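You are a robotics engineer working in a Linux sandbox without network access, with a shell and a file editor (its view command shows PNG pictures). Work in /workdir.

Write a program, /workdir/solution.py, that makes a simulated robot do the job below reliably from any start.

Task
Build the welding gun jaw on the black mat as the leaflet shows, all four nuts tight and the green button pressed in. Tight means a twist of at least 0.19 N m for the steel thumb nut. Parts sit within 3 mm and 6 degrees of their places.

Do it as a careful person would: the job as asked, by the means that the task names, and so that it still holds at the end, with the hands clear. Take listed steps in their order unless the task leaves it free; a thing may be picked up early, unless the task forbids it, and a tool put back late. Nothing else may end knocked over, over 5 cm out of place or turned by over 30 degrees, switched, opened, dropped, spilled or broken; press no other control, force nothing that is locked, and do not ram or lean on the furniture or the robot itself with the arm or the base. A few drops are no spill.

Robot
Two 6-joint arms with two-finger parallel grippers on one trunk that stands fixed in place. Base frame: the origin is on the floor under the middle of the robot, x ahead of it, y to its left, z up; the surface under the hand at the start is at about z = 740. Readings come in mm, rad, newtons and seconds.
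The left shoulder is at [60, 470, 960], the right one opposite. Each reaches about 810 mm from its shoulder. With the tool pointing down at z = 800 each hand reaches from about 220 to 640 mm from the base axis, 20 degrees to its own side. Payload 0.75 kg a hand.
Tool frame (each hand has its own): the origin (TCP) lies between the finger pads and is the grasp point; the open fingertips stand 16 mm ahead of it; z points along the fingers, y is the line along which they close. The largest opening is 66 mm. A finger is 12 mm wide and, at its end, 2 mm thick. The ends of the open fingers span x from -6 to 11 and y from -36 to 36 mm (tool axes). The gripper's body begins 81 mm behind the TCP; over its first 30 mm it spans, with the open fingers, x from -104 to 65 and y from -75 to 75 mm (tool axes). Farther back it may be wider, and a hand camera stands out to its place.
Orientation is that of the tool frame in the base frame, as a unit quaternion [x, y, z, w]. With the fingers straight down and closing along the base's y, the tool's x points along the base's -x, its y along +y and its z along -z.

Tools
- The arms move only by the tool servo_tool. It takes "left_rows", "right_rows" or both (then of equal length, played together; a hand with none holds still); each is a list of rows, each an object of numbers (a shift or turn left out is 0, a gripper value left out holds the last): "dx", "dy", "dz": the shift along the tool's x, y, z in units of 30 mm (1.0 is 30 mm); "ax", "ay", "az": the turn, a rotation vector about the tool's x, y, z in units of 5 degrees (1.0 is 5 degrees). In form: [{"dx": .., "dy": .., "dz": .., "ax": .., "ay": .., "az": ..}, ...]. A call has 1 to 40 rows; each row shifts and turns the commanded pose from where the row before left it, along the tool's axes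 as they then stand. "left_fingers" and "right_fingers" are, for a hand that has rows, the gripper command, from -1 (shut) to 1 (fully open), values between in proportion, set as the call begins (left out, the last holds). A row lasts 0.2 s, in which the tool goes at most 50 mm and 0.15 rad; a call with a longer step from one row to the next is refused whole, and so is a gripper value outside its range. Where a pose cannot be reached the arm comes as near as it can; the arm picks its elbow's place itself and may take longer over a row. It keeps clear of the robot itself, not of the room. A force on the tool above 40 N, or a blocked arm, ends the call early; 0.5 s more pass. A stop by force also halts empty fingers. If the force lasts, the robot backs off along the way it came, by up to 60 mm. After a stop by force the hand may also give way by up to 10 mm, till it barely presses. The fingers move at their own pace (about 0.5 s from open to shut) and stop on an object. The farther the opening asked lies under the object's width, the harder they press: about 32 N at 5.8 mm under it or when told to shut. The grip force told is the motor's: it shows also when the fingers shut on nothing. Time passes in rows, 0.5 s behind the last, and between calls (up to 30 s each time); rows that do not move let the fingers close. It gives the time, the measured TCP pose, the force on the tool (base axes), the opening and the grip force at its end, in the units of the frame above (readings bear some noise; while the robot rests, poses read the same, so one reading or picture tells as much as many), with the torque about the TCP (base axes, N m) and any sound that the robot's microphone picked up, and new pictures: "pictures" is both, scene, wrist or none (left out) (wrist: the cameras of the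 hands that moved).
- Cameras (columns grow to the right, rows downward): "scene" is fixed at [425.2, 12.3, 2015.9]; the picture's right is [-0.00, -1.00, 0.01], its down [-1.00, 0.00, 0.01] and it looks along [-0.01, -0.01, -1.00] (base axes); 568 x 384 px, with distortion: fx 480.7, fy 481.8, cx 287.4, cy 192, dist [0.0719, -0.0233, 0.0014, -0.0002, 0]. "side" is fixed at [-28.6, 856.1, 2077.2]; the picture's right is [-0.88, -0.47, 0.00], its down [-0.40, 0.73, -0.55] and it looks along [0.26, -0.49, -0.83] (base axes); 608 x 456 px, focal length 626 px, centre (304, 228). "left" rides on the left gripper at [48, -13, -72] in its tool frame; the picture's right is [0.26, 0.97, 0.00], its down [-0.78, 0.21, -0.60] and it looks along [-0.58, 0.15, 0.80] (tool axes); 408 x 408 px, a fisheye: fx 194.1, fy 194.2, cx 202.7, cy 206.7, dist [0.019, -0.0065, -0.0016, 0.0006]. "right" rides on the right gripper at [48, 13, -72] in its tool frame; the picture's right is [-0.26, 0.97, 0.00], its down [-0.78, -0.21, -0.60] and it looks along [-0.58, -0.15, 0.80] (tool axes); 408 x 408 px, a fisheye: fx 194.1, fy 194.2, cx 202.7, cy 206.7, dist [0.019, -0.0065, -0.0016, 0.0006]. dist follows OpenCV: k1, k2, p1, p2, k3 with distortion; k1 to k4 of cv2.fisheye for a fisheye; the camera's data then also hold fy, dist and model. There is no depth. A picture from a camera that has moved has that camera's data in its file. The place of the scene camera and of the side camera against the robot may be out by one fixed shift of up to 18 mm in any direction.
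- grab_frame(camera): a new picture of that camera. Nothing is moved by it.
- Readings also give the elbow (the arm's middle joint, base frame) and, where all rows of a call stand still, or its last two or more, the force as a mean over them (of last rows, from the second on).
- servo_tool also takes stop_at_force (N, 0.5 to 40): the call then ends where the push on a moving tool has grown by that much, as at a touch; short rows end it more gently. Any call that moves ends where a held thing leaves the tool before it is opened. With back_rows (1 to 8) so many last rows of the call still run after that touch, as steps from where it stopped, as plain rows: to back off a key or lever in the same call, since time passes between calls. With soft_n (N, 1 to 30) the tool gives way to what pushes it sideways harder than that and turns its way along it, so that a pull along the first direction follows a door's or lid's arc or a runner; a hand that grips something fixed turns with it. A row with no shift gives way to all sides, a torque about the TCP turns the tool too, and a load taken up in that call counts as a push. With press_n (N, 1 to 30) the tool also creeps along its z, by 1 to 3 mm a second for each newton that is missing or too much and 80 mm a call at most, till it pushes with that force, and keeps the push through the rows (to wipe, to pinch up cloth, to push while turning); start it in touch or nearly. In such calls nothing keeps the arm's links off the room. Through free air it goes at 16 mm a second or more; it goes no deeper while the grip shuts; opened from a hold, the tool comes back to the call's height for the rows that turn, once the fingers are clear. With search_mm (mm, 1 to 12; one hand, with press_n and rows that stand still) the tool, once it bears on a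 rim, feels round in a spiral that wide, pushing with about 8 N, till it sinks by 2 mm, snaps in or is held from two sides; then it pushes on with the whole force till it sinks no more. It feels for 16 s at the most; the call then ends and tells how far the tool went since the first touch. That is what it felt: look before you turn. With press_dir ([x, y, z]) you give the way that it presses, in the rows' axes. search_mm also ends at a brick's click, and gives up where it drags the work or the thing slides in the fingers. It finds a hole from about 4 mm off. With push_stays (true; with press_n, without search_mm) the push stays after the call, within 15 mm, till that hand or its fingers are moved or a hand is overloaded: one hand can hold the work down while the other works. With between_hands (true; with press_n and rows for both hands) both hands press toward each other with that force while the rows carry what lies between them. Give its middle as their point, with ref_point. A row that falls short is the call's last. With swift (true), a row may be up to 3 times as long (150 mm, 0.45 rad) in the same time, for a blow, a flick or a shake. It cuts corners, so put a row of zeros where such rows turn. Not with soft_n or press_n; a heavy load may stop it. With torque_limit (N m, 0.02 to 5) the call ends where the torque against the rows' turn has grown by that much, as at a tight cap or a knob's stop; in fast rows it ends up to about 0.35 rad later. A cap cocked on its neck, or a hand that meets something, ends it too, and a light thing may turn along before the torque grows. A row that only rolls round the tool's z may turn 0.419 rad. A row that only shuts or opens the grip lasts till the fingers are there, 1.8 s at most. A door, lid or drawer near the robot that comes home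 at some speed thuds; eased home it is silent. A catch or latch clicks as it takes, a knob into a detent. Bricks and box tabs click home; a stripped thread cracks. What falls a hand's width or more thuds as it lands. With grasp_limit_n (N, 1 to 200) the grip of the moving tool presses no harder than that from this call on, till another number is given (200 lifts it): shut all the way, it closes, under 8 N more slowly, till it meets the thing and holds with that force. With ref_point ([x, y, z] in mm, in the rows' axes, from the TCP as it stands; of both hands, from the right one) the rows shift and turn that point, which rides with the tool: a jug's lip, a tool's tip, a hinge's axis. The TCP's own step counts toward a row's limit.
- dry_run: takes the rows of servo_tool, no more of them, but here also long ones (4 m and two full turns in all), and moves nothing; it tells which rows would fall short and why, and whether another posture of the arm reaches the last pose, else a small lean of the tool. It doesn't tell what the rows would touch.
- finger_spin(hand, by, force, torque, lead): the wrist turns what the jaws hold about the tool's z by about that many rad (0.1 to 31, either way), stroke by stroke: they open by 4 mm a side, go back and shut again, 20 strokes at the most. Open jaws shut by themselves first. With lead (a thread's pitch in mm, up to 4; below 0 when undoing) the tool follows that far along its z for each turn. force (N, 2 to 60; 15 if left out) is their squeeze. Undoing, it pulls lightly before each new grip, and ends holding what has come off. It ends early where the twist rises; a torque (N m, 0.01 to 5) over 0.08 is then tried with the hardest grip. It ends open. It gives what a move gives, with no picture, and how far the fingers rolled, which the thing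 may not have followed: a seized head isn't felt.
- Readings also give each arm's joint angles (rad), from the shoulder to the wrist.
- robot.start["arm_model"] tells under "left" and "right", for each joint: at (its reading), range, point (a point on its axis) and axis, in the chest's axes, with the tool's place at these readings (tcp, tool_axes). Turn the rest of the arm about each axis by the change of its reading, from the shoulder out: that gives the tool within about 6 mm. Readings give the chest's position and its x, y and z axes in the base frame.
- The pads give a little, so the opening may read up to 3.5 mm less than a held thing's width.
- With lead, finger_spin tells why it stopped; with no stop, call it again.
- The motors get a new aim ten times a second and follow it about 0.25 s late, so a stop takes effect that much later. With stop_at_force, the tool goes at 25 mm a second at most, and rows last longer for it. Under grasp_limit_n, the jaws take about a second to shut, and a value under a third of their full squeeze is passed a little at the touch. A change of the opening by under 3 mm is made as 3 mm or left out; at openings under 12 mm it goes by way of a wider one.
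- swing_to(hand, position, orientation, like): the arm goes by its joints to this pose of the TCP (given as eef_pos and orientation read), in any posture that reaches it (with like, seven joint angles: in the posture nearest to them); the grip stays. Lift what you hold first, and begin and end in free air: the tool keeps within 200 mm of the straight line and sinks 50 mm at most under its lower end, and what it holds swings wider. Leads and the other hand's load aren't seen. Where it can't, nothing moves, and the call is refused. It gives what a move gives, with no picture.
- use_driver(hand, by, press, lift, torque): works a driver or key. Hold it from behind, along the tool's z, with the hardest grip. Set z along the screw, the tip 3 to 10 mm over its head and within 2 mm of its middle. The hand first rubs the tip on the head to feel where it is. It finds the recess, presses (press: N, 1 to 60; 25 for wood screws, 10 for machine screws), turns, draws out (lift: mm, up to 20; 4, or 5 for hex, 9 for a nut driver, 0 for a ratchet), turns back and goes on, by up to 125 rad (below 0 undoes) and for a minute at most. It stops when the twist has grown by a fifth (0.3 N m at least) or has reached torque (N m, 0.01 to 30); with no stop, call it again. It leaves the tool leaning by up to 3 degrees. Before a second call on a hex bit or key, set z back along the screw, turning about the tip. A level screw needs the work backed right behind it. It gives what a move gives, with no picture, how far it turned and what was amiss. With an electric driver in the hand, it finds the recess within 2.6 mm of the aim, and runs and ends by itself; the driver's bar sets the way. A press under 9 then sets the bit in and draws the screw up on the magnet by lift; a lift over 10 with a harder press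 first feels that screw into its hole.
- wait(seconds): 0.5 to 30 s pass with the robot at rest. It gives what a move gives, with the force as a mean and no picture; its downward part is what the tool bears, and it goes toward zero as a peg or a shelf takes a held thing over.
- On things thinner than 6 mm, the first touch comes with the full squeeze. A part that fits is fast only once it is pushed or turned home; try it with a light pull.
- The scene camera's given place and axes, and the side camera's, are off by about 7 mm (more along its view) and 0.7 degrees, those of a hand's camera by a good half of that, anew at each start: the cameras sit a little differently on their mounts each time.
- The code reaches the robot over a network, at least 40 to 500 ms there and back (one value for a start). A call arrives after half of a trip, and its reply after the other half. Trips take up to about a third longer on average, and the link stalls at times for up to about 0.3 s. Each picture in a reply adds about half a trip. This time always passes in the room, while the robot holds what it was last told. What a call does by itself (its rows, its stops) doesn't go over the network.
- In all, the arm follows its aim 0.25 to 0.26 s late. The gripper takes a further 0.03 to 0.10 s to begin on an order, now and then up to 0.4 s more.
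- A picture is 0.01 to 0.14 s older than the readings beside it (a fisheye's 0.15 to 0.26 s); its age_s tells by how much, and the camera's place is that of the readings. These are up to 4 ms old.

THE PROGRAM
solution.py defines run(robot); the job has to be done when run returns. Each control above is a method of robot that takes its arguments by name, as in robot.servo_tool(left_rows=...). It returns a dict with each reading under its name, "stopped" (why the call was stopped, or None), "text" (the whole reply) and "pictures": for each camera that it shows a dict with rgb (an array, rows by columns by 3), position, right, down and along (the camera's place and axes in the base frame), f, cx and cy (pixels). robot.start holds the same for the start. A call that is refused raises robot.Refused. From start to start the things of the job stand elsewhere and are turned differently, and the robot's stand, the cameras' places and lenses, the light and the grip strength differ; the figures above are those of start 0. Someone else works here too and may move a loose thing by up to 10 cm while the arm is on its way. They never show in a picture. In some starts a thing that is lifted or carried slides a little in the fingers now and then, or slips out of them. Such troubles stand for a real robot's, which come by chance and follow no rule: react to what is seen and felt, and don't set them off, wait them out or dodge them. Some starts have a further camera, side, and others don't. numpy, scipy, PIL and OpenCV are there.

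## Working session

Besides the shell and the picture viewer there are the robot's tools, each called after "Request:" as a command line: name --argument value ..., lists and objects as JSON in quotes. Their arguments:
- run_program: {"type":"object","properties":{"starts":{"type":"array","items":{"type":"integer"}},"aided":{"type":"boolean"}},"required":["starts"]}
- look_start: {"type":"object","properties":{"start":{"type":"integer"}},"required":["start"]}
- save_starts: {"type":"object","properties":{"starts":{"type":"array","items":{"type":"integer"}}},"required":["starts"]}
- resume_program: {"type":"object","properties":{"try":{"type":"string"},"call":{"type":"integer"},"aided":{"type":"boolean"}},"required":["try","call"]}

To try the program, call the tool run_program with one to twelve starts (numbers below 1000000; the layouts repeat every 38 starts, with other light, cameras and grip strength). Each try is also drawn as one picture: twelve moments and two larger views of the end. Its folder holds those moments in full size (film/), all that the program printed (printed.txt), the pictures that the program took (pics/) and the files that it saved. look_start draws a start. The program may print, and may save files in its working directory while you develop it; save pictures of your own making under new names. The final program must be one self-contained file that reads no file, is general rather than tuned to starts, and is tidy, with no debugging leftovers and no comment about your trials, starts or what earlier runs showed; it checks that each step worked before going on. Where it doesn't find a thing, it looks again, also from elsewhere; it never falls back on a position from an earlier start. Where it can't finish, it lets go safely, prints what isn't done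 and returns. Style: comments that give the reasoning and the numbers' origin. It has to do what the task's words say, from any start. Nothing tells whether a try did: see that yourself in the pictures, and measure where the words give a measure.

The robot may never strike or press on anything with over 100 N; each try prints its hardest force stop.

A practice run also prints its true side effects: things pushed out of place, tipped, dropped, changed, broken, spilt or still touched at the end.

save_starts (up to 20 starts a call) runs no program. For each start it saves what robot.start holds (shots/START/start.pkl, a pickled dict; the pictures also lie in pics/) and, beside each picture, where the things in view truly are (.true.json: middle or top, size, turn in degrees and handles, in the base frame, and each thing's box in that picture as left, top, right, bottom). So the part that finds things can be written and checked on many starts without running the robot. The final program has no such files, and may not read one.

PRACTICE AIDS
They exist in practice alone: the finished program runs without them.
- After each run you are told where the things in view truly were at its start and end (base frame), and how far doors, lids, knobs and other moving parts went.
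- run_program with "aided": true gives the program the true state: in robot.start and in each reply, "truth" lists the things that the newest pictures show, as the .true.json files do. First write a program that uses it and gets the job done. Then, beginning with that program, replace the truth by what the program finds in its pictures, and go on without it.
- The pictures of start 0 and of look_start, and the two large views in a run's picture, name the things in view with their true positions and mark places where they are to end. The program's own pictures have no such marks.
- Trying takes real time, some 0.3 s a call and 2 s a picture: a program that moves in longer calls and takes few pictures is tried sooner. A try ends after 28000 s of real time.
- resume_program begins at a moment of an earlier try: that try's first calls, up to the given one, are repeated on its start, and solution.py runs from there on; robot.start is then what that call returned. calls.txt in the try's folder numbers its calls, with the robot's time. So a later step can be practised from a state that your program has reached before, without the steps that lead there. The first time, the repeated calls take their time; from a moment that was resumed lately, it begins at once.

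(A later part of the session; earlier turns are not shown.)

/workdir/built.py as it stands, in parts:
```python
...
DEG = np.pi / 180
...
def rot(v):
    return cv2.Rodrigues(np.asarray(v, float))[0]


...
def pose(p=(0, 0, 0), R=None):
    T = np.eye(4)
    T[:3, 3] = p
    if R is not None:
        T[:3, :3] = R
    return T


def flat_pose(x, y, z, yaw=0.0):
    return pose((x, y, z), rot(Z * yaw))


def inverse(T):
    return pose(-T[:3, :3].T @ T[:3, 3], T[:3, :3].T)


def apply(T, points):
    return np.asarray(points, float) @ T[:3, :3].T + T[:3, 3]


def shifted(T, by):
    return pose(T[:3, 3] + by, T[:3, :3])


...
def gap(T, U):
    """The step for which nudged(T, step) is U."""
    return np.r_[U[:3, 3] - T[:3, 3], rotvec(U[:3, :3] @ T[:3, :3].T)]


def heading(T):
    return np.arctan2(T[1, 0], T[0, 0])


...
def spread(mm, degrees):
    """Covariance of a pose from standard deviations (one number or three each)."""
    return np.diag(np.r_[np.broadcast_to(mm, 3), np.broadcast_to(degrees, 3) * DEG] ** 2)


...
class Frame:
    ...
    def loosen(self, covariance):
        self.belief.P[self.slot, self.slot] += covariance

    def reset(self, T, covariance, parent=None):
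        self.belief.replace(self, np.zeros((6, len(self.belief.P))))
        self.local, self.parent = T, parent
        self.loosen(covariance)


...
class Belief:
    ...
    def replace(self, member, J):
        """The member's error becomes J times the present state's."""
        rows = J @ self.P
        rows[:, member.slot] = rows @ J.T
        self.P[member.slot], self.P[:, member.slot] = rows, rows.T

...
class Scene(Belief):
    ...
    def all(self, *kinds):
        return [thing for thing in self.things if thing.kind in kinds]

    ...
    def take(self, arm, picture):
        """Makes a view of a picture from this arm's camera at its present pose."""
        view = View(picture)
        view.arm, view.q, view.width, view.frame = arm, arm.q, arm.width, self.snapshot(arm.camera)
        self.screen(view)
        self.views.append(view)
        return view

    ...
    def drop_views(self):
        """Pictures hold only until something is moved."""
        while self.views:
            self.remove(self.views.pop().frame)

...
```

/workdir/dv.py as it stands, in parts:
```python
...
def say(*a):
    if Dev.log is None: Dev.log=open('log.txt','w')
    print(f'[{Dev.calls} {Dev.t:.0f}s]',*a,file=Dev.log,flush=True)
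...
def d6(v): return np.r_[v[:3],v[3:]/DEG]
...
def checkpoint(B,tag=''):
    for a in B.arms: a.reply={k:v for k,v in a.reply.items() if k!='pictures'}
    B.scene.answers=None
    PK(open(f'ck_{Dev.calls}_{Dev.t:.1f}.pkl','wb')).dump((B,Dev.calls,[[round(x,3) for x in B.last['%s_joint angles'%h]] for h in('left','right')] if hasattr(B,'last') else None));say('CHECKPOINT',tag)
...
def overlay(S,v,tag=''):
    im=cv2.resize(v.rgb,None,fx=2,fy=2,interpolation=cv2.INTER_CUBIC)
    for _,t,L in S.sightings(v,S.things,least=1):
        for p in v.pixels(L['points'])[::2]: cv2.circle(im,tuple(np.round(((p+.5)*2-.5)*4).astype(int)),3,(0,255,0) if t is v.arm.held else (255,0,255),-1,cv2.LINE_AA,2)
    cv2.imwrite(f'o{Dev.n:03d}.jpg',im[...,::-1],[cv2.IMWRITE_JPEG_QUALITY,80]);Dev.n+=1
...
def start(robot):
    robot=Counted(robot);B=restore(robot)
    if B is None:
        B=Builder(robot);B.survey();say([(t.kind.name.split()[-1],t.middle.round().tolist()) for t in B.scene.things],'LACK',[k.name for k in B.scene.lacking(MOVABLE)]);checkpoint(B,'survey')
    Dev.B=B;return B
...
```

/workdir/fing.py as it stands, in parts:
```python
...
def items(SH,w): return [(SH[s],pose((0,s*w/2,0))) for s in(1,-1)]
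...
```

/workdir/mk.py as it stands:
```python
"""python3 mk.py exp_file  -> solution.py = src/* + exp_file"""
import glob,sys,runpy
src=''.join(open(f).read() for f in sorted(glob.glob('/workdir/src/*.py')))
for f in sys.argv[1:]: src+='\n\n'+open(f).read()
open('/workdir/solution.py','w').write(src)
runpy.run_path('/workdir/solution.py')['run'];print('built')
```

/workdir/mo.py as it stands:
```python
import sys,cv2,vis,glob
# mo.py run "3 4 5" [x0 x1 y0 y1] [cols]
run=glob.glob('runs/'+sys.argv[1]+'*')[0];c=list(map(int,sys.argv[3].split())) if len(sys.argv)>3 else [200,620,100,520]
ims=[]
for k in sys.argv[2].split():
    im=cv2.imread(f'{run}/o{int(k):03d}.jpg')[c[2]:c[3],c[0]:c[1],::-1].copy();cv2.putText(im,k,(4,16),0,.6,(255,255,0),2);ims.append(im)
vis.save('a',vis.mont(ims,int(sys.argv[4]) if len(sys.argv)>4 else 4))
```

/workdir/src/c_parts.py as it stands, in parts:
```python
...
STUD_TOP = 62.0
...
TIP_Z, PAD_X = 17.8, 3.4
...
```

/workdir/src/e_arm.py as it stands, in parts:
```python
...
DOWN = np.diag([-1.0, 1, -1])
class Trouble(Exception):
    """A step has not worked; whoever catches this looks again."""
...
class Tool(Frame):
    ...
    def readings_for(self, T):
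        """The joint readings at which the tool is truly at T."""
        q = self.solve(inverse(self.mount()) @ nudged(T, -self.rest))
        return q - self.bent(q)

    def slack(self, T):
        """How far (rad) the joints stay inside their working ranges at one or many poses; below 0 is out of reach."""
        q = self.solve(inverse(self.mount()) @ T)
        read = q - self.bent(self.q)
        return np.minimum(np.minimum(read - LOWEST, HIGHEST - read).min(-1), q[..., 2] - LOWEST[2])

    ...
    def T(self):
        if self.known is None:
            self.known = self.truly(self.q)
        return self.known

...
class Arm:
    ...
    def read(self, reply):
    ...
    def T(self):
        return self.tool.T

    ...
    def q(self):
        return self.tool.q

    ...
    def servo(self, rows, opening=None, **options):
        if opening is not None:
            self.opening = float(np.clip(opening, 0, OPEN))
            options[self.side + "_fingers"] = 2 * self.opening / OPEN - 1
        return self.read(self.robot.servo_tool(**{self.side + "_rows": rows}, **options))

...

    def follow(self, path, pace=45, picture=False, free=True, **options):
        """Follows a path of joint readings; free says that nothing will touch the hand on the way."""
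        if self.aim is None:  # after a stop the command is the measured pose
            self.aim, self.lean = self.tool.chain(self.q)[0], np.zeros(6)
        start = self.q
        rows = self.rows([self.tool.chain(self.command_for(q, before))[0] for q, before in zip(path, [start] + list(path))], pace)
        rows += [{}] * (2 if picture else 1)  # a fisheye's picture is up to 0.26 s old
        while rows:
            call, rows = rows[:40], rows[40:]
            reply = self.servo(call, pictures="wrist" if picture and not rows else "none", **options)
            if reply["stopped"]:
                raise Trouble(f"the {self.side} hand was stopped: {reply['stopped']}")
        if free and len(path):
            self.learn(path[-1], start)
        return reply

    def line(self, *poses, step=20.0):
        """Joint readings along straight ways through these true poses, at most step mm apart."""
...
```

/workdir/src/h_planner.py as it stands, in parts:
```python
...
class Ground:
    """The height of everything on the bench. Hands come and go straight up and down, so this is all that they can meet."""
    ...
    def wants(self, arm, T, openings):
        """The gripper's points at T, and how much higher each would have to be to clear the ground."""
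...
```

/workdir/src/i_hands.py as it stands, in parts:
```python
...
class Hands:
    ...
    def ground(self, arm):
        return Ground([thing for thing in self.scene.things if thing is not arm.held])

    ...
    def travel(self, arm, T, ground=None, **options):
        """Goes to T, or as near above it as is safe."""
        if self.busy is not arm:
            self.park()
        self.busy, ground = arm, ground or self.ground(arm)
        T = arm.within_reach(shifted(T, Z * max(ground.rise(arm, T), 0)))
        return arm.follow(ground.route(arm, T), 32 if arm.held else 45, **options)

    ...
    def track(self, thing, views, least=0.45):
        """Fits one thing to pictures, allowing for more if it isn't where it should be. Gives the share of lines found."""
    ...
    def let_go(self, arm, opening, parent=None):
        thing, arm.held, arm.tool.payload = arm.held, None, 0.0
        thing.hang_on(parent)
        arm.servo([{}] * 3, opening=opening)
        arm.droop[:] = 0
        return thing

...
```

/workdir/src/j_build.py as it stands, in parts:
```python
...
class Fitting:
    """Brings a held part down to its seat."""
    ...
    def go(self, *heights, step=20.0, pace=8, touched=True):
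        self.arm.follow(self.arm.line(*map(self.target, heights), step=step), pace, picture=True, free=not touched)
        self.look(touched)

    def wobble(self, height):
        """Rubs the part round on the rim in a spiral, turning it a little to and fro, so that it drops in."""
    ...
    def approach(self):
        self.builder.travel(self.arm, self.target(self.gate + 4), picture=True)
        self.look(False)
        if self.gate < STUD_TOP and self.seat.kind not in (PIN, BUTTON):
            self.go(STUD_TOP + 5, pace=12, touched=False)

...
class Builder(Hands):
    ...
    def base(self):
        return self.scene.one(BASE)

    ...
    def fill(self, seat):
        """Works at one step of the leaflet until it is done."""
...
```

View /workdir/runs/022_start1/film.png

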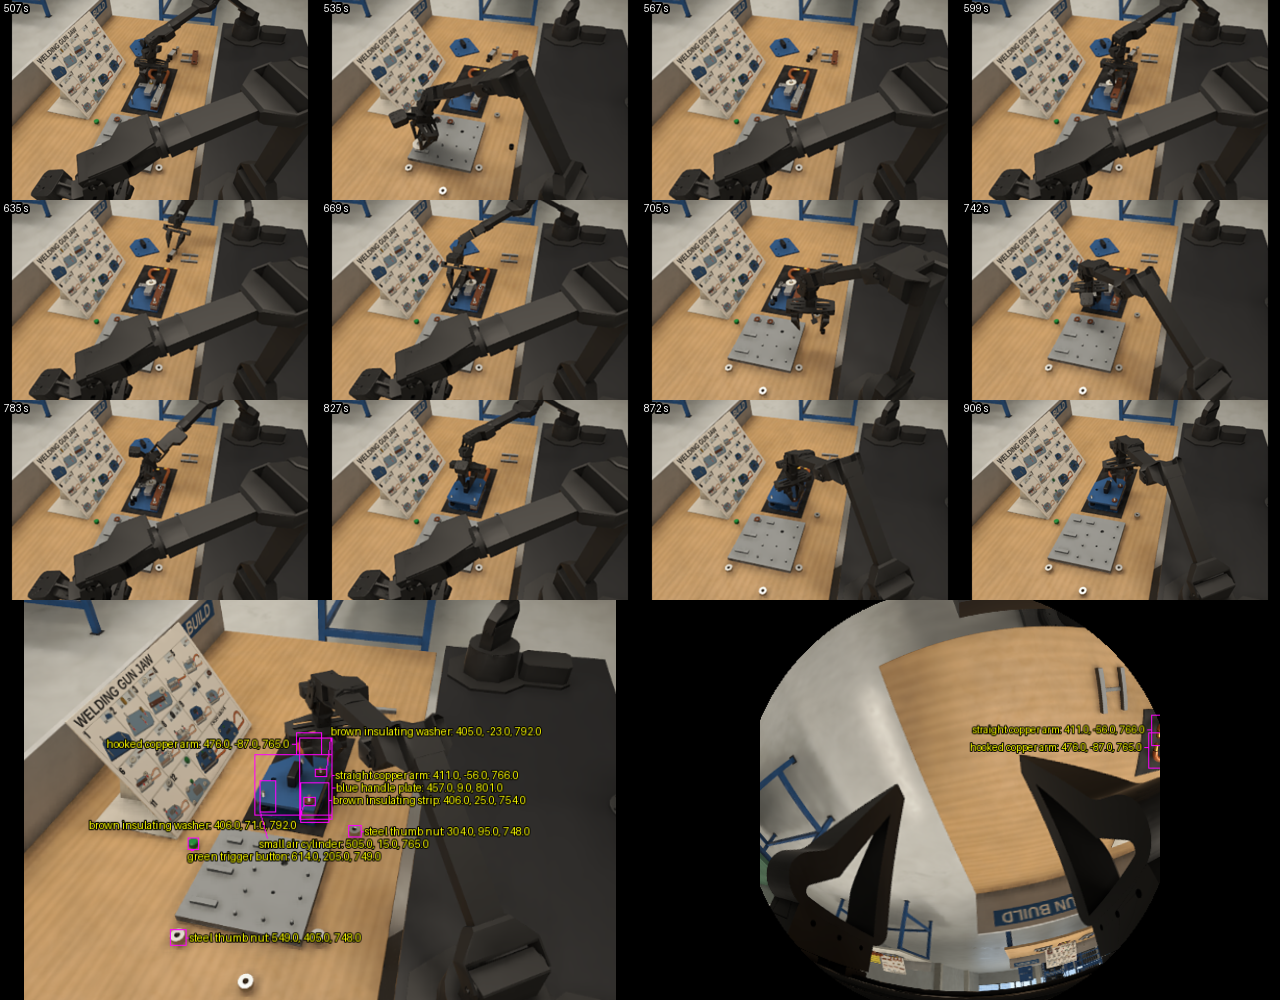

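```bash
cd /workdir
cat > x6.py <<'E'
def nut_truth(B,arm):
    for t in arm.reply.get('truth') or []:
        if isinstance(t,dict) and 'nut' in t['name']: say('    TRUE',t['name'],apply(inverse(B.base.T),t['centre']).round(1),'yaw',t['yaw'],'tilt',t['tilt'],'foot/top',np.array(t['foot_top_z'])-742.3,{k:v for k,v in t.items() if k not in('name','centre','yaw','tilt','foot_top_z')})
def nfit(self,arm,seat,end):
    f=Fitting(self,arm,seat,end);f.approach();nut_truth(self,arm)
    f.go(71,65,touched=False);nut_truth(self,arm)
    f.go(57,step=2,pace=3);nut_truth(self,arm)
    f.wobble(f.height-3);nut_truth(self,arm)
    f.go(f.height-3,step=2,pace=3);nut_truth(self,arm)
    checkpoint(self,'on stud')
    for k in range(3):
        r=arm.read(arm.robot.finger_spin(hand=arm.side,by=6.3,lead=1.25));say(r['text'])
        arm.aim=None
        arm.servo([{}]*2,pictures='both');nut_truth(self,arm);say('tool',apply(inverse(self.base.T),arm.T[:3,3]),arm.q/DEG,arm.force)
        overlay(self.scene,self.scene.take(arm,arm.reply['pictures'].pop(arm.side)));self.scene.drop_views()
    seat.thing=arm.held
Builder.fit=nfit
def main(robot):
    B=start(robot)
    B.fill(B.seats[15])
E
python3 mk.py dv.py x6.py
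```

```text
built
```

Request:
resume_program --try "022_start1" --call 300 --aided true

```text
start 1: the program ran to its end; ended at 1084 s after 18 calls; force stops 0; side effects: none; picture: runs/023_start1/film.png
truly, at the start (base frame, mm): brown insulating strip middle [294.0, -340.0, 755.0], turned -86.0 degrees; white insulating sleeve middle [248.0, 92.0, 755.0], turned -121.0 degrees; white thrust washer middle [530.0, 337.0, 769.0], turned -90.0 degrees; brown insulating washer middle [530.0, 187.0, 768.0], turned -90.0 degrees; brown insulating strip middle [352.0, -336.0, 755.0], turned -86.0 degrees; white insulating sleeve middle [362.0, 170.0, 773.0], turned 4.0 degrees; white thrust washer middle [530.0, 262.0, 769.0], turned -90.0 degrees; brown insulating washer middle [475.0, 187.0, 768.0], turned -90.0 degrees; straight copper arm middle [293.0, -88.0, 749.0], turned -85.0 degrees; brass pivot bush middle [602.0, 365.0, 755.0], turned 129.0 degrees; hooked copper arm middle [280.0, 257.0, 749.0], turned -90.0 degrees; small air cylinder middle [416.0, -351.0, 754.0], turned -103.0 degrees; steel link pin middle [584.0, -32.0, 751.0], turned 41.0 degrees; black spacer middle [222.0, 237.0, 749.0], turned 93.0 degrees; blue handle plate middle [604.0, -393.0, 760.0], turned -52.0 degrees; green trigger button middle [614.0, 205.0, 749.0], turned 109.0 degrees
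truly, at the end (base frame, mm): brown insulating strip middle [407.0, 23.0, 778.0], turned 89.0 degrees; brown insulating washer middle [405.0, -25.0, 792.0], turned -136.0 degrees; brown insulating strip middle [406.0, 24.0, 754.0], turned 90.0 degrees; brown insulating washer middle [405.0, 71.0, 792.0], turned 154.0 degrees; straight copper arm middle [412.0, -56.0, 766.0], turned -91.0 degrees; hooked copper arm middle [477.0, -88.0, 765.0], turned -90.0 degrees; small air cylinder middle [506.0, 14.0, 765.0], turned -90.0 degrees; steel link pin middle [505.0, -49.0, 769.0], turned 11.0 degrees; black spacer middle [505.0, 75.0, 772.0], turned -102.0 degrees; blue handle plate middle [457.0, 8.0, 801.0], turned -90.0 degrees; green trigger button middle [614.0, 205.0, 749.0], turned 109.0 degrees; steel thumb nut middle [406.0, 71.0, 809.0], turned 125.0 degrees; steel thumb nut middle [549.0, 405.0, 748.0], turned 35.0 degrees; steel thumb nut middle [316.0, 351.0, 748.0], turned 67.0 degrees; steel thumb nut middle [407.0, 455.0, 748.0], turned -79.0 degrees; blue stud plate middle [456.0, 9.0, 775.0], turned -90.0 degrees
```

```bash
cd /workdir && cut -c1-330 runs/023_start1/log.txt | grep -v '^right_\|^chest\|left_elbow'; cat runs/023_start1/calls.txt | tail -12 | cut -c1-200
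```

```text
[300 0s] restored /workdir/runs/022_start1/ck_300_906.3.pkl 0.019000000000000128
[301 911s]    o0 l 0.77 s1.3 n5 F[ 0.88 -0.87  2.02] w66.0 z812 cpu0.1
[302 915s]    o1 l 0.85 s0.7 n5 F[-2.39  4.69  0.77] w66.0 z807 cpu0.0
[302 915s]   confirm True [301.  99. 749.] [('nut', 116, 0.82, 0), ('nut', 67, 0.44, 179), ('nut', 67, 0.54, 80)] cpu0.3
[302 915s]   plan left cost 1.02 tilt 0 q6 3 open 40 rise 0.0  -> GOAL [404.  75. 794.] tilt 0 q6 -4 open 40 rise 0.0  cpu0.0
[303 918s]    o2 l 0.87 s1.4 n4 F[-3.   3.8  0.7] w40.0 z792 cpu0.0
[304 920s]    o3 l 0.74 s2.6 n5 F[-0.23 -0.08  1.72] w40.0 z759 cpu0.0
[306 923s]   hold w23.5 mid [ 3.17 -0.01 11.3 ]
[307 925s]    o4 l 0.79 s1.4 n5 F[-0.21 -0.54 -3.18] w23.5 z794 cpu0.0
[307 925s]   plan left cost 1.02  -> GOAL [404.  74. 794.] tilt 0 q6 -4 open 40 rise 0.4  cpu0.0
[308 928s]    o5 l 0.77 s1.2 n6 F[-3.22  3.43  0.24] w23.5 z837 cpu0.1
[308 928s]      gate 62.0 h 76.8 miss [-1.42 -0.55 -0.13  0.96  0.23]
[308 928s]     TRUE steel thumb nut [ 2.5  1.  84.3] yaw -63.0 tilt 0 foot/top [76.7 92.7] {'size': [25.0, 25.0, 16.0]}
[308 928s]     TRUE steel thumb nut [-330.9  144.1    5.5] yaw 35.0 tilt 0 foot/top [-2.3 13.7] {'size': [25.0, 25.0, 16.0]}
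[308 928s]     TRUE steel thumb nut [-276.3  -88.7    5.5] yaw 67.0 tilt 0 foot/top [-2.3 13.7] {'size': [25.0, 25.0, 16.0]}
[309 930s]    o6 l 0.80 s1.7 n6 F[ 1.23 -1.14  1.61] w23.5 z826 cpu0.0
[309 930s]      gate 62.0 h 65.9 miss [ 0.21  1.21  0.33  0.23 -0.  ]
[309 930s]     TRUE steel thumb nut [ 4.5  3.  72.3] yaw -63.0 tilt 1 foot/top [64.7 81.7] {'size': [25.0, 25.0, 16.0]}
[309 930s]     TRUE steel thumb nut [-330.9  144.3    5.5] yaw 35.0 tilt 0 foot/top [-2.3 13.7] {'size': [25.0, 25.0, 16.0]}
[309 930s]     TRUE steel thumb nut [-276.4  -88.6    5.5] yaw 67.0 tilt 0 foot/top [-2.3 13.7] {'size': [25.0, 25.0, 16.0]}
[310 932s]    o7 l 0.80 s1.7 n6 F[-0.73 -0.15  6.22] w23.5 z820 cpu0.1
[310 932s]      gate 62.0 h 59.8 miss [-0.54 -0.36 -0.14  0.28 -0.06]
[310 932s]     TRUE steel thumb nut [ 3.5  1.1 66.3] yaw -63.0 tilt 0 foot/top [58.7 74.7] {'size': [25.0, 25.0, 16.0]}
[310 932s]     TRUE steel thumb nut [-331.   144.     5.5] yaw 35.0 tilt 0 foot/top [-2.3 13.7] {'size': [25.0, 25.0, 16.0]}
[310 932s]     TRUE steel thumb nut [-276.3  -88.8    5.5] yaw 67.0 tilt 0 foot/top [-2.3 13.7] {'size': [25.0, 25.0, 16.0]}
[310 932s]      wobble
[311 936s]    o8 l 0.80 s1.9 n6 F[-4.85  5.88  3.13] w23.4 z820 cpu0.1
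[311 936s]      gate 62.0 h 59.7 miss [-0.51 -0.41 -0.56  0.53  0.06]
[311 936s]     TRUE steel thumb nut [ 3.6  1.  66.3] yaw -62.0 tilt 0 foot/top [58.7 74.7] {'size': [25.0, 25.0, 16.0]}
[311 936s]     TRUE steel thumb nut [-331.2  143.2    5.6] yaw 35.0 tilt 0 foot/top [-2.3 13.7] {'size': [25.0, 25.0, 16.0]}
[311 936s]     TRUE steel thumb nut [-276.   -89.5    5.5] yaw 67.0 tilt 0 foot/top [-2.3 13.7] {'size': [25.0, 25.0, 16.0]}
[312 938s]    o9 l 0.79 s0.6 n6 F[-1.97  2.42  7.68] w23.4 z820 cpu0.1
[312 938s]      gate 62.0 h 59.8 miss [-0.59 -0.49 -0.74  0.75  0.03]
[312 938s]     TRUE steel thumb nut [ 3.5  1.  66.3] yaw -62.0 tilt 0 foot/top [58.7 74.7] {'size': [25.0, 25.0, 16.0]}
[312 938s]     TRUE steel thumb nut [-331.3  143.2    5.6] yaw 35.0 tilt 0 foot/top [-2.3 13.7] {'size': [25.0, 25.0, 16.0]}
[312 938s]     TRUE steel thumb nut [-276.   -89.5    5.5] yaw 67.0 tilt 0 foot/top [-2.3 13.7] {'size': [25.0, 25.0, 16.0]}
[312 938s] CHECKPOINT on stud
[313 1008s]    REPLY finger_spin None fingers rolled: 3.595 | strokes: 5
[313 1008s] time: 1008.3
left_eef_pos: [402.3, 66.7, 809.7]
left_orientation: [0.99, -0.137, -0.011, 0.018]
left_force: [2.5, -2.2, -0.6]
left_mean force: [1.55, -1.08, 0.29]
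left_wrist_torque: [0.13, 0.04, -0.05]
left_width: 65.9
left_grip_force: 0.0
left_joint angles: [0.852, 0.78, 0.0, 1.208, 0.045, 1.147, -2.585]
fingers rolled: 3.595
strokes: 5
[314 1009s]     TRUE steel thumb nut [ 3.5  2.  66.3] yaw 131.0 tilt 0 foot/top [58.7 74.7] {'size': [25.0, 25.0, 16.0]}
[314 1009s]     TRUE steel thumb nut [-331.3  143.2    5.6] yaw 35.0 tilt 0 foot/top [-2.3 13.7] {'size': [25.0, 25.0, 16.0]}
[314 1009s]     TRUE steel thumb nut [-276.   -89.5    5.5] yaw 67.0 tilt 0 foot/top [-2.3 13.7] {'size': [25.0, 25.0, 16.0]}
[314 1009s]     TRUE steel thumb nut [-380.5    1.     5.5] yaw -79.0 tilt 0 foot/top [-2.3 13.7] {'size': [25.0, 25.0, 16.0]}
[314 1009s] tool [-0.21 -0.93 66.15] [-48.82  44.69  69.33  -2.58  65.6  148.11] [ 2.33 -2.43 -0.3 ]
[315 1046s]    REPLY finger_spin the force on the tool changed by as much as was asked; the commanded pose is now the measured one stopped: the force on the tool changed by as much as was asked; the commanded pose is now the measured one | fingers rolled: 0.0 | strokes: 0
[315 1046s] time: 1045.7
left_eef_pos: [404.1, 66.9, 808.1]
left_orientation: [0.782, 0.623, -0.016, 0.008]
left_force: [-0.9, 1.7, 1.5]
left_wrist_torque: [-0.13, -0.18, -0.01]
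left_width: 66.0
left_grip_force: 0.1
left_joint angles: [0.852, 0.782, 0.0, 1.211, 0.035, 1.134, -0.96]
stopped: the force on the tool changed by as much as was asked; the commanded pose is now the measured one
fingers rolled: 0.0
strokes: 0
[316 1047s]     TRUE steel thumb nut [ 3.5  2.  66.3] yaw 130.0 tilt 0 foot/top [58.7 74.7] {'size': [25.0, 25.0, 16.0]}
[316 1047s]     TRUE steel thumb nut [-331.3  143.2    5.6] yaw 35.0 tilt 0 foot/top [-2.3 13.7] {'size': [25.0, 25.0, 16.0]}
[316 1047s]     TRUE steel thumb nut [-276.   -89.5    5.5] yaw 67.0 tilt 0 foot/top [-2.3 13.7] {'size': [25.0, 25.0, 16.0]}
[316 1047s]     TRUE steel thumb nut [-380.5    1.     5.5] yaw -79.0 tilt 0 foot/top [-2.3 13.7] {'size': [25.0, 25.0, 16.0]}
[316 1047s] tool [-0.81  0.96 64.86] [-48.82  44.81  69.39  -2.01  65.2   55.  ] [-1.22  0.94 -0.27]
[317 1082s]    REPLY finger_spin None fingers rolled: 6.301 | strokes: 4
[317 1082s] time: 1082.5
left_eef_pos: [403.8, 66.5, 809.5]
left_orientation: [0.995, -0.097, -0.006, 0.018]
left_force: [0.9, -1.1, -0.5]
left_mean force: [0.77, -1.08, 0.1]
left_wrist_torque: [0.12, 0.04, 0.01]
left_width: 55.6
left_grip_force: 0.0
left_joint angles: [0.852, 0.778, 0.0, 1.213, 0.037, 1.133, -2.499]
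fingers rolled: 6.301
strokes: 4
[318 1084s]     TRUE steel thumb nut [ 3.5  2.  66.3] yaw 125.0 tilt 0 foot/top [58.7 74.7] {'size': [25.0, 25.0, 16.0]}
[318 1084s]     TRUE steel thumb nut [-331.3  143.2    5.6] yaw 35.0 tilt 0 foot/top [-2.3 13.7] {'size': [25.0, 25.0, 16.0]}
[318 1084s]     TRUE steel thumb nut [-276.   -89.5    5.5] yaw 67.0 tilt 0 foot/top [-2.3 13.7] {'size': [25.0, 25.0, 16.0]}
[318 1084s]     TRUE steel thumb nut [-380.5    1.     5.5] yaw -79.0 tilt 0 foot/top [-2.3 13.7] {'size': [25.0, 25.0, 16.0]}
[318 1084s] tool [-0.33  0.87 65.85] [-48.82  44.58  69.61  -2.12  64.92 143.18] [ 0.6  -1.13  0.38]
307 924.8 s servo_tool
308 928.2 s servo_tool
309 930.0 s servo_tool
310 932.2 s servo_tool
311 936.4 s servo_tool
312 938.0 s servo_tool
313 1008.3 s finger_spin
314 1009.4 s servo_tool
315 1045.7 s finger_spin
316 1046.8 s servo_tool
317 1082.5 s finger_spin
318 1083.5 s servo_tool
```

```bash
cd /workdir && python3 mo.py 023 "6 7 9 10 11 12" "200 620 130 550" 3; ls runs/023_start1/pics | tail -12
```

```text
370_left.json
370_left.png
370_scene.json
370_scene.png
372_left.json
372_left.png
372_scene.json
372_scene.png
374_left.json
374_left.png
374_scene.json
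374_scene.png
```

View /workdir/v/a.png

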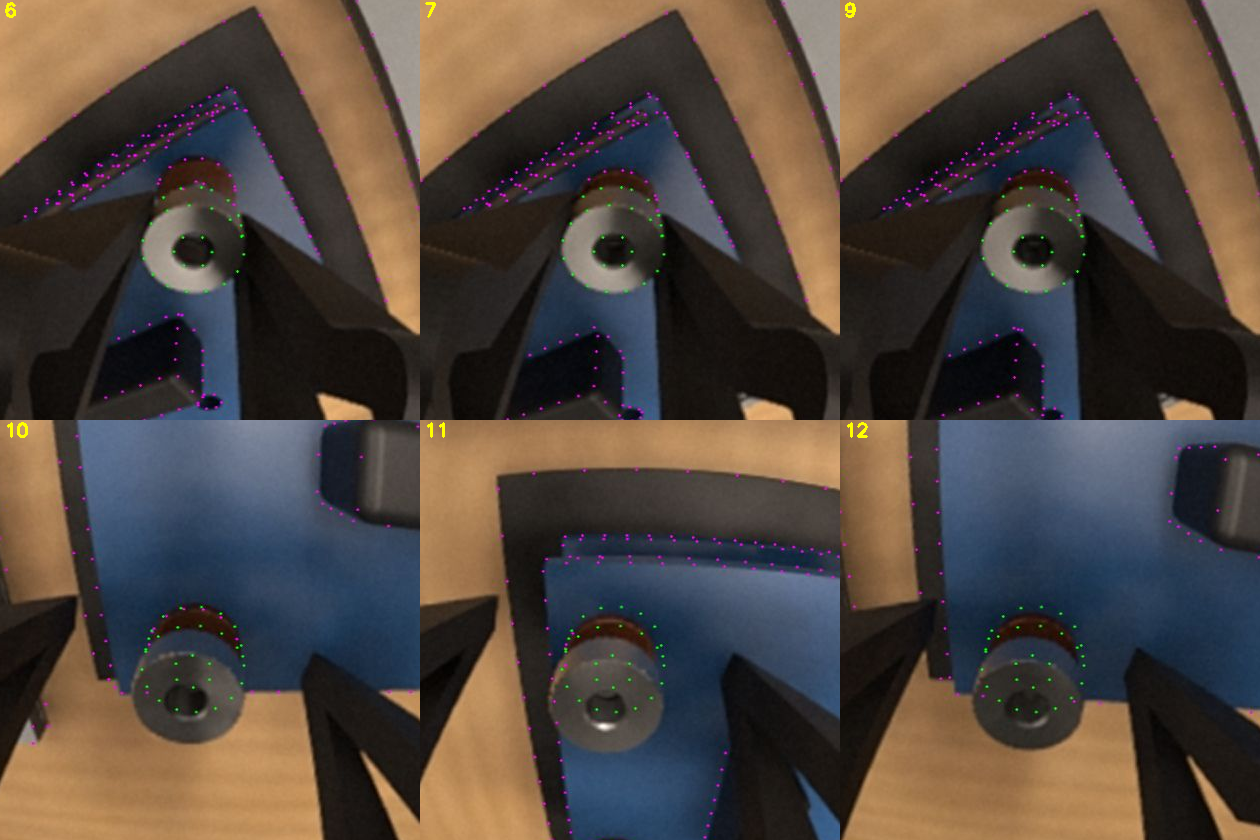

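```bash
cd /workdir && cat > x6.py <<'E'
def nut_truth(B,arm,tag=''):
    for t in arm.reply.get('truth') or []:
        if isinstance(t,dict) and 'nut' in t['name'] and t['centre'][2]>780: say('    TRUE',tag,apply(inverse(B.base.T),t['centre']).round(1),'yaw',t['yaw'],'tilt',t['tilt'],'foot/top',np.array(t['foot_top_z'])-742.3)
    r=arm.reply;say('      tool',apply(inverse(B.base.T),arm.T[:3,3]).round(2),'q6',round(arm.q[5]/DEG),'F',arm.force,'M',r[arm.side+'_wrist_torque'],'w',arm.width)
def roll(arm,to,**k):
    d=to*DEG-arm.q[5];n=int(abs(d)/0.4)+1
    arm.servo([{'az':float(d/n/(5*DEG))}]*n+[{}]*2,pictures='wrist',**k)
def main(robot):
    B=start(robot);arm=B.busy
    roll(arm,160,press_n=5);nut_truth(B,arm,'fwd')
    for k in range(4):
        arm.servo([{}]*2,opening=34);roll(arm,-160);nut_truth(B,arm,'back')
        arm.servo([{}]*3,opening=0)
        roll(arm,0,press_n=5+3*k);nut_truth(B,arm,'fwd')
        roll(arm,160,press_n=5+3*k);nut_truth(B,arm,'fwd')
E
python3 mk.py dv.py x6.py
```

```text
built
```

Request:
resume_program --try "023_start1" --call 312 --aided true

```text
start 1: the program ran to its end; ended at 987 s after 21 calls; force stops 1, the hardest at 40 N; side effects: gun washer1 is still touched; gun cover is still touched; gun nut0 is still touched; picture: runs/024_start1/film.png
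truly, at the start (base frame, mm): brown insulating strip middle [294.0, -340.0, 755.0], turned -86.0 degrees; white insulating sleeve middle [248.0, 92.0, 755.0], turned -121.0 degrees; white thrust washer middle [530.0, 337.0, 769.0], turned -90.0 degrees; brown insulating washer middle [530.0, 187.0, 768.0], turned -90.0 degrees; brown insulating strip middle [352.0, -336.0, 755.0], turned -86.0 degrees; white insulating sleeve middle [362.0, 170.0, 773.0], turned 4.0 degrees; white thrust washer middle [530.0, 262.0, 769.0], turned -90.0 degrees; brown insulating washer middle [475.0, 187.0, 768.0], turned -90.0 degrees; straight copper arm middle [293.0, -88.0, 749.0], turned -85.0 degrees; brass pivot bush middle [602.0, 365.0, 755.0], turned 129.0 degrees; hooked copper arm middle [280.0, 257.0, 749.0], turned -90.0 degrees; small air cylinder middle [416.0, -351.0, 754.0], turned -103.0 degrees; steel link pin middle [584.0, -32.0, 751.0], turned 41.0 degrees; black spacer middle [222.0, 237.0, 749.0], turned 93.0 degrees; blue handle plate middle [604.0, -393.0, 760.0], turned -52.0 degrees; green trigger button middle [614.0, 205.0, 749.0], turned 109.0 degrees
truly, at the end (base frame, mm): brown insulating washer middle [409.0, -26.0, 792.0], turned -138.0 degrees; brown insulating strip middle [413.0, 23.0, 754.0], turned 86.0 degrees; brown insulating washer middle [415.0, 69.0, 791.0], turned -79.0 degrees; straight copper arm middle [414.0, -58.0, 766.0], turned -95.0 degrees; hooked copper arm middle [477.0, -92.0, 766.0], turned -93.0 degrees; small air cylinder middle [512.0, 7.0, 765.0], turned -93.0 degrees; blue handle plate middle [462.0, 5.0, 801.0], turned -94.0 degrees; green trigger button middle [614.0, 205.0, 749.0], turned 109.0 degrees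; steel thumb nut middle [415.0, 69.0, 806.0], turned 156.0 degrees; steel thumb nut middle [549.0, 405.0, 748.0], turned 35.0 degrees; steel thumb nut middle [316.0, 351.0, 748.0], turned 67.0 degrees; steel thumb nut middle [407.0, 455.0, 748.0], turned -79.0 degrees; blue stud plate middle [462.0, 5.0, 775.0], turned -93.0 degrees; grey parts board middle [455.0, 262.0, 754.0], turned -90.0 degrees; leaflet middle [746.0, -17.0, 873.0], turned -91.0 degrees; grey strip rest middle [322.0, -338.0, 746.0], turned -86.0 degrees
```

```bash
cd /workdir && cut -c1-330 runs/024_start1/log.txt
```

```text
[312 0s] restored /workdir/runs/023_start1/ck_312_938.0.pkl 0.0040000000000000036
[313 941s]     TRUE fwd [ 3.5  2.  66.3] yaw 137.0 tilt 0 foot/top [58.7 74.7]
[313 941s]       tool [-0.94 -1.83 76.01] q6 160 F [-5.89  7.4   7.01] M [0.22, 0.2, 0.0] w 23.4
[315 946s]     TRUE back [ 3.5  2.  66.3] yaw 137.0 tilt 0 foot/top [58.7 74.7]
[315 946s]       tool [ 1.26  1.32 75.48] q6 -159 F [-0.5   0.77  0.7 ] M [0.07, 0.08, 0.02] w 34.4
[317 950s]     TRUE fwd [ 3.5  2.  65.3] yaw -30.0 tilt 0 foot/top [57.7 73.7]
[317 950s]       tool [-0.41  0.76 74.95] q6 -1 F [-5.83  6.74  7.93] M [0.19, 0.1, 0.06] w 23.3
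[318 952s]     TRUE fwd [ 3.5  2.  65.3] yaw 168.0 tilt 0 foot/top [57.7 73.7]
[318 952s]       tool [ 0.12  1.74 73.34] q6 160 F [-6.1   7.6   7.86] M [0.21, 0.16, 0.03] w 23.3
[320 958s]     TRUE back [ 3.5  2.  65.3] yaw 168.0 tilt 0 foot/top [57.7 73.7]
[320 958s]       tool [ 2.6   2.12 66.54] q6 -160 F [-0.54  0.31  0.55] M [0.1, 0.12, 0.0] w 34.3
[322 962s]     TRUE fwd [ 4.5  4.  64.3] yaw 35.0 tilt 0 foot/top [56.7 72.7]
[322 962s]       tool [-1.26  0.61 64.45] q6 -1 F [-10.4   12.62  12.18] M [0.14, 0.04, 0.07] w 22.3
[323 964s]     TRUE fwd [ 4.5  4.  64.3] yaw 31.0 tilt 0 foot/top [56.7 72.7]
[323 964s]       tool [ 1.33  4.81 63.93] q6 160 F [-3.57  5.06 13.46] M [0.27, 0.06, 0.0] w 22.3
[325 969s]     TRUE back [ 4.5  4.  64.3] yaw 60.0 tilt 0 foot/top [56.7 72.7]
[325 969s]       tool [ 2.45  6.74 64.26] q6 -159 F [-0.13  2.34  9.32] M [0.23, 0.11, -0.04] w 34.3
[327 973s]     TRUE fwd [ 4.5  7.  64.3] yaw -90.0 tilt 0 foot/top [56.7 72.7]
[327 973s]       tool [-2.69  2.62 65.  ] q6 -1 F [-8.1  12.02 12.1 ] M [0.13, 0.06, 0.12] w 21.1
[328 976s]     TRUE fwd [ 4.5  7.  63.3] yaw 110.0 tilt 0 foot/top [55.7 71.7]
[328 976s]       tool [ 2.78  8.96 63.75] q6 160 F [-0.68  4.2  11.22] M [0.32, 0.09, -0.05] w 21.2
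[330 981s]    REPLY servo_tool stopped in row 15 (left hand): the force on the tool passed its limit at 40 N (the readings are from after the stop); the commanded pose is now the measured one stops so far: 1, the hardest at 40 N | stopped in row 15 (left hand): the force on the tool passed its limit at 40 N (the readings are fro
[330 981s]     TRUE back [ 4.5  7.  64.3] yaw -150.0 tilt 0 foot/top [56.7 72.7]
[330 981s]       tool [-2.71 10.9  64.58] q6 -136 F [-0.1 -2.5  2.6] M [0.09, 0.14, -0.01] w 34.2
[331 982s]    REPLY servo_tool None stops so far: 1, the hardest at 40 N
[332 984s]    REPLY servo_tool None stops so far: 1, the hardest at 40 N
[332 984s]     TRUE fwd [ 5.5 11.  63.3] yaw -171.0 tilt 0 foot/top [55.7 71.7]
[332 984s]       tool [ 3.43 10.96 64.11] q6 0 F [-6.36  3.06 13.85] M [0.02, 0.08, 0.07] w 22.9
[333 987s]    REPLY servo_tool None stops so far: 1, the hardest at 40 N
[333 987s]     TRUE fwd [ 5.5 11.  63.3] yaw 156.0 tilt 0 foot/top [55.7 71.7]
[333 987s]       tool [ 0.77  7.64 63.74] q6 160 F [-7.57  5.76 12.37] M [0.16, 0.23, 0.05] w 22.7
```

```bash
cd /workdir && python3 - <<'E'
import re
p='src/e_arm.py';s=open(p).read()
s=s.replace('''    def follow(self, path, pace=45, picture=False, free=True, **options):
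        """Follows a path of joint readings; free says that nothing will touch the hand on the way."""''','''    def follow(self, path, pace=45, picture=False, free=True, pause=0, **options):
        """Follows a path of joint readings, after pause rows for the fingers; free says that nothing will touch the hand."""''')
s=s.replace('''        rows += [{}] * (2 if picture else 1)  # a fisheye's picture is up to 0.26 s old''','''        rows = [{}] * pause + rows + [{}] * (2 if picture else 1)  # a fisheye's picture is up to 0.26 s old''')
s=s.replace('''            if reply["stopped"]:
                raise Trouble(f"the {self.side} hand was stopped: {reply['stopped']}")''','''            if reply["stopped"] and "torque_limit" in options and "torque" in reply["stopped"]:
                break
            if reply["stopped"]:
                raise Trouble(f"the {self.side} hand was stopped: {reply['stopped']}")''')
open(p,'w').write(s)
E
cat > x6.py <<'E'
def nut_truth(B,arm,tag=''):
    for t in arm.reply.get('truth') or []:
        if isinstance(t,dict) and 'nut' in t['name'] and t['centre'][2]>780: say('    TRUE',tag,apply(inverse(B.base.T),t['centre']).round(1),t['centre'],'yaw',t['yaw'],'tilt',t['tilt'])
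    r=arm.reply;say('      tool',apply(inverse(B.base.T),arm.T[:3,3]).round(2),'q6',round(arm.q[5]/DEG),'F',arm.force,'M',r[arm.side+'_wrist_torque'],'w',arm.width,r[arm.side+'_grip_force'],'base',B.base.T[:2,3],round(heading(B.base.T)/DEG,1))
class Screwing:
    PITCH=1.25
    def __init__(self,builder,seat,thing):
        self.builder,self.seat,self.thing,self.base=builder,seat,thing,builder.base
    def tool(self,grip,turn,foot):
        return self.base.T@flat_pose(*self.seat.T[:2,3],foot,turn)@grip
    def choose(self,leans):
        turns=np.arange(0,-720,-7.5)*DEG;ground=Ground([t for t in self.builder.scene.things if t is not self.thing]);best=None
        for arm in self.builder.arms:
            for lean in leans:
                grip=pose(Z*10,rot(Y*lean*DEG)@DOWN)@pose((-PAD_X*min(1,.4+abs(lean)/30),0,6-TIP_Z))
                Ts=np.array([[self.tool(grip,t,f) for t in turns[:48]] for f in (self.seat.T[2,3],STUD_TOP)])
                ok=(arm.tool.slack(Ts)>2*DEG).all(0)
                ok=np.array([o and ground.wants(arm,T,(24,36))[1].max()<0.5 for o,T in zip(ok,Ts[0])])
                run=0
                for k,o in enumerate(np.r_[ok,ok]):
                    run=run+1 if o else 0
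                    if run>1 and (best is None or run*(1-abs(lean)/100)>best[0]): best=(run*(1-abs(lean)/100),arm,grip,turns[k-run+1:k+1],lean)
        return best
    def look(self,arm):
        self.base.loosen(Builder.JOSTLED);self.thing.loosen(spread((.1,.1,.7),(.3,.3,0)))
        v=self.builder.look(arm,self.thing);sh=self.builder.track(self.thing,[v]);self.builder.scene.drop_views()
        say(f'   nut {sh:.2f}',self.thing.local[:3,3],'tilt',round(np.arccos(min(1,self.thing.local[2,2]))/DEG,1))
    def run(self,leans,n,limit=0.25):
        _,arm,grip,turns,lean=self.choose(leans);say('stroke',arm.side,lean,(turns[0]-turns[-1])/DEG)
        B=self.builder
        B.travel(arm,self.tool(grip,turns[-1],60),opening=36,picture=True);self.look(arm)
        arm.follow(arm.line(self.tool(grip,turns[-1],self.thing.local[2,3])),12)
        for k in range(n):
            foot=self.thing.local[2,3]
            arm.follow([arm.tool.readings_for(self.tool(grip,t,foot)) for t in turns[::-1]],opening=36,pause=3,picture=True,free=False)
            self.look(arm);nut_truth(B,arm,'back');say('   miss',d6(gap(self.tool(grip,turns[0],foot),arm.T)))
            press=3 if foot>57 else 0.5
            r=arm.follow([arm.tool.readings_for(self.tool(grip,t,foot-press*min(1,i/3)+(t-turns[0])/2/np.pi*self.PITCH)) for i,t in enumerate(turns)],opening=0,pause=4,free=False,torque_limit=limit)
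            self.thing.local=shifted(self.thing.local,Z*(turns[-1]-turns[0])/2/np.pi*self.PITCH)
            nut_truth(B,arm,'fwd')
            if r['stopped']: return arm,grip,turns
def main(robot):
    B=start(robot);arm=B.busy;seat=B.seats[15]
    thing=B.let_go(arm,36,B.base);thing.reset(flat_pose(0,0,58.5),spread((.4,.4,1),(1,1,0)),B.base)
    arm,grip,turns=Screwing(B,seat,thing).run([0],10)
    seat.thing=thing;thing.built=True
    checkpoint(B,'tight')
    for k in range(14):
        arm.servo([{'az':0.6},{},{}],pictures='wrist' if k%4==3 else 'none');nut_truth(B,arm,'more')
E
python3 mk.py dv.py x6.py
```

```text
built
```

Request:
resume_program --try "023_start1" --call 312 --aided true

```text
start 1: the program ran to its end; ended at 1133 s after 34 calls; force stops 0; side effects: none; picture: runs/025_start1/film.png
truly, at the start (base frame, mm): brown insulating strip middle [294.0, -340.0, 755.0], turned -86.0 degrees; white insulating sleeve middle [248.0, 92.0, 755.0], turned -121.0 degrees; white thrust washer middle [530.0, 337.0, 769.0], turned -90.0 degrees; brown insulating washer middle [530.0, 187.0, 768.0], turned -90.0 degrees; brown insulating strip middle [352.0, -336.0, 755.0], turned -86.0 degrees; white insulating sleeve middle [362.0, 170.0, 773.0], turned 4.0 degrees; white thrust washer middle [530.0, 262.0, 769.0], turned -90.0 degrees; brown insulating washer middle [475.0, 187.0, 768.0], turned -90.0 degrees; straight copper arm middle [293.0, -88.0, 749.0], turned -85.0 degrees; brass pivot bush middle [602.0, 365.0, 755.0], turned 129.0 degrees; hooked copper arm middle [280.0, 257.0, 749.0], turned -90.0 degrees; small air cylinder middle [416.0, -351.0, 754.0], turned -103.0 degrees; steel link pin middle [584.0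, -32.0, 751.0], turned 41.0 degrees; black spacer middle [222.0, 237.0, 749.0], turned 93.0 degrees; blue handle plate middle [604.0, -393.0, 760.0], turned -52.0 degrees; green trigger button middle [614.0, 205.0, 749.0], turned 109.0 degrees
truly, at the end (base frame, mm): brown insulating washer middle [405.0, -24.0, 792.0], turned -135.0 degrees; brown insulating strip middle [405.0, 24.0, 754.0], turned 90.0 degrees; brown insulating washer middle [404.0, 70.0, 791.0], turned -119.0 degrees; straight copper arm middle [411.0, -57.0, 766.0], turned -91.0 degrees; hooked copper arm middle [477.0, -88.0, 766.0], turned -89.0 degrees; small air cylinder middle [505.0, 14.0, 765.0], turned -90.0 degrees; blue handle plate middle [456.0, 9.0, 801.0], turned -90.0 degrees; green trigger button middle [614.0, 205.0, 749.0], turned 109.0 degrees; steel thumb nut middle [405.0, 70.0, 802.0], turned -91.0 degrees; steel thumb nut middle [549.0, 405.0, 748.0], turned 35.0 degrees; steel thumb nut middle [316.0, 351.0, 748.0], turned 67.0 degrees; steel thumb nut middle [407.0, 455.0, 748.0], turned -79.0 degrees; blue stud plate middle [456.0, 9.0, 775.0], turned -90.0 degrees; grey parts board middle [455.0, 262.0, 754.0], turned -90.0 degrees; leaflet middle [746.0, -17.0, 873.0], turned -91.0 degrees; grey strip rest middle [322.0, -338.0, 746.0], turned -86.0 degrees
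elf.side} hand was stopped: {reply['stopped']}")
<run_path>.Trouble: the left hand was stopped: stopped in row 19 (left hand): the held thing left the tool; the commanded pose is now the measured one
```

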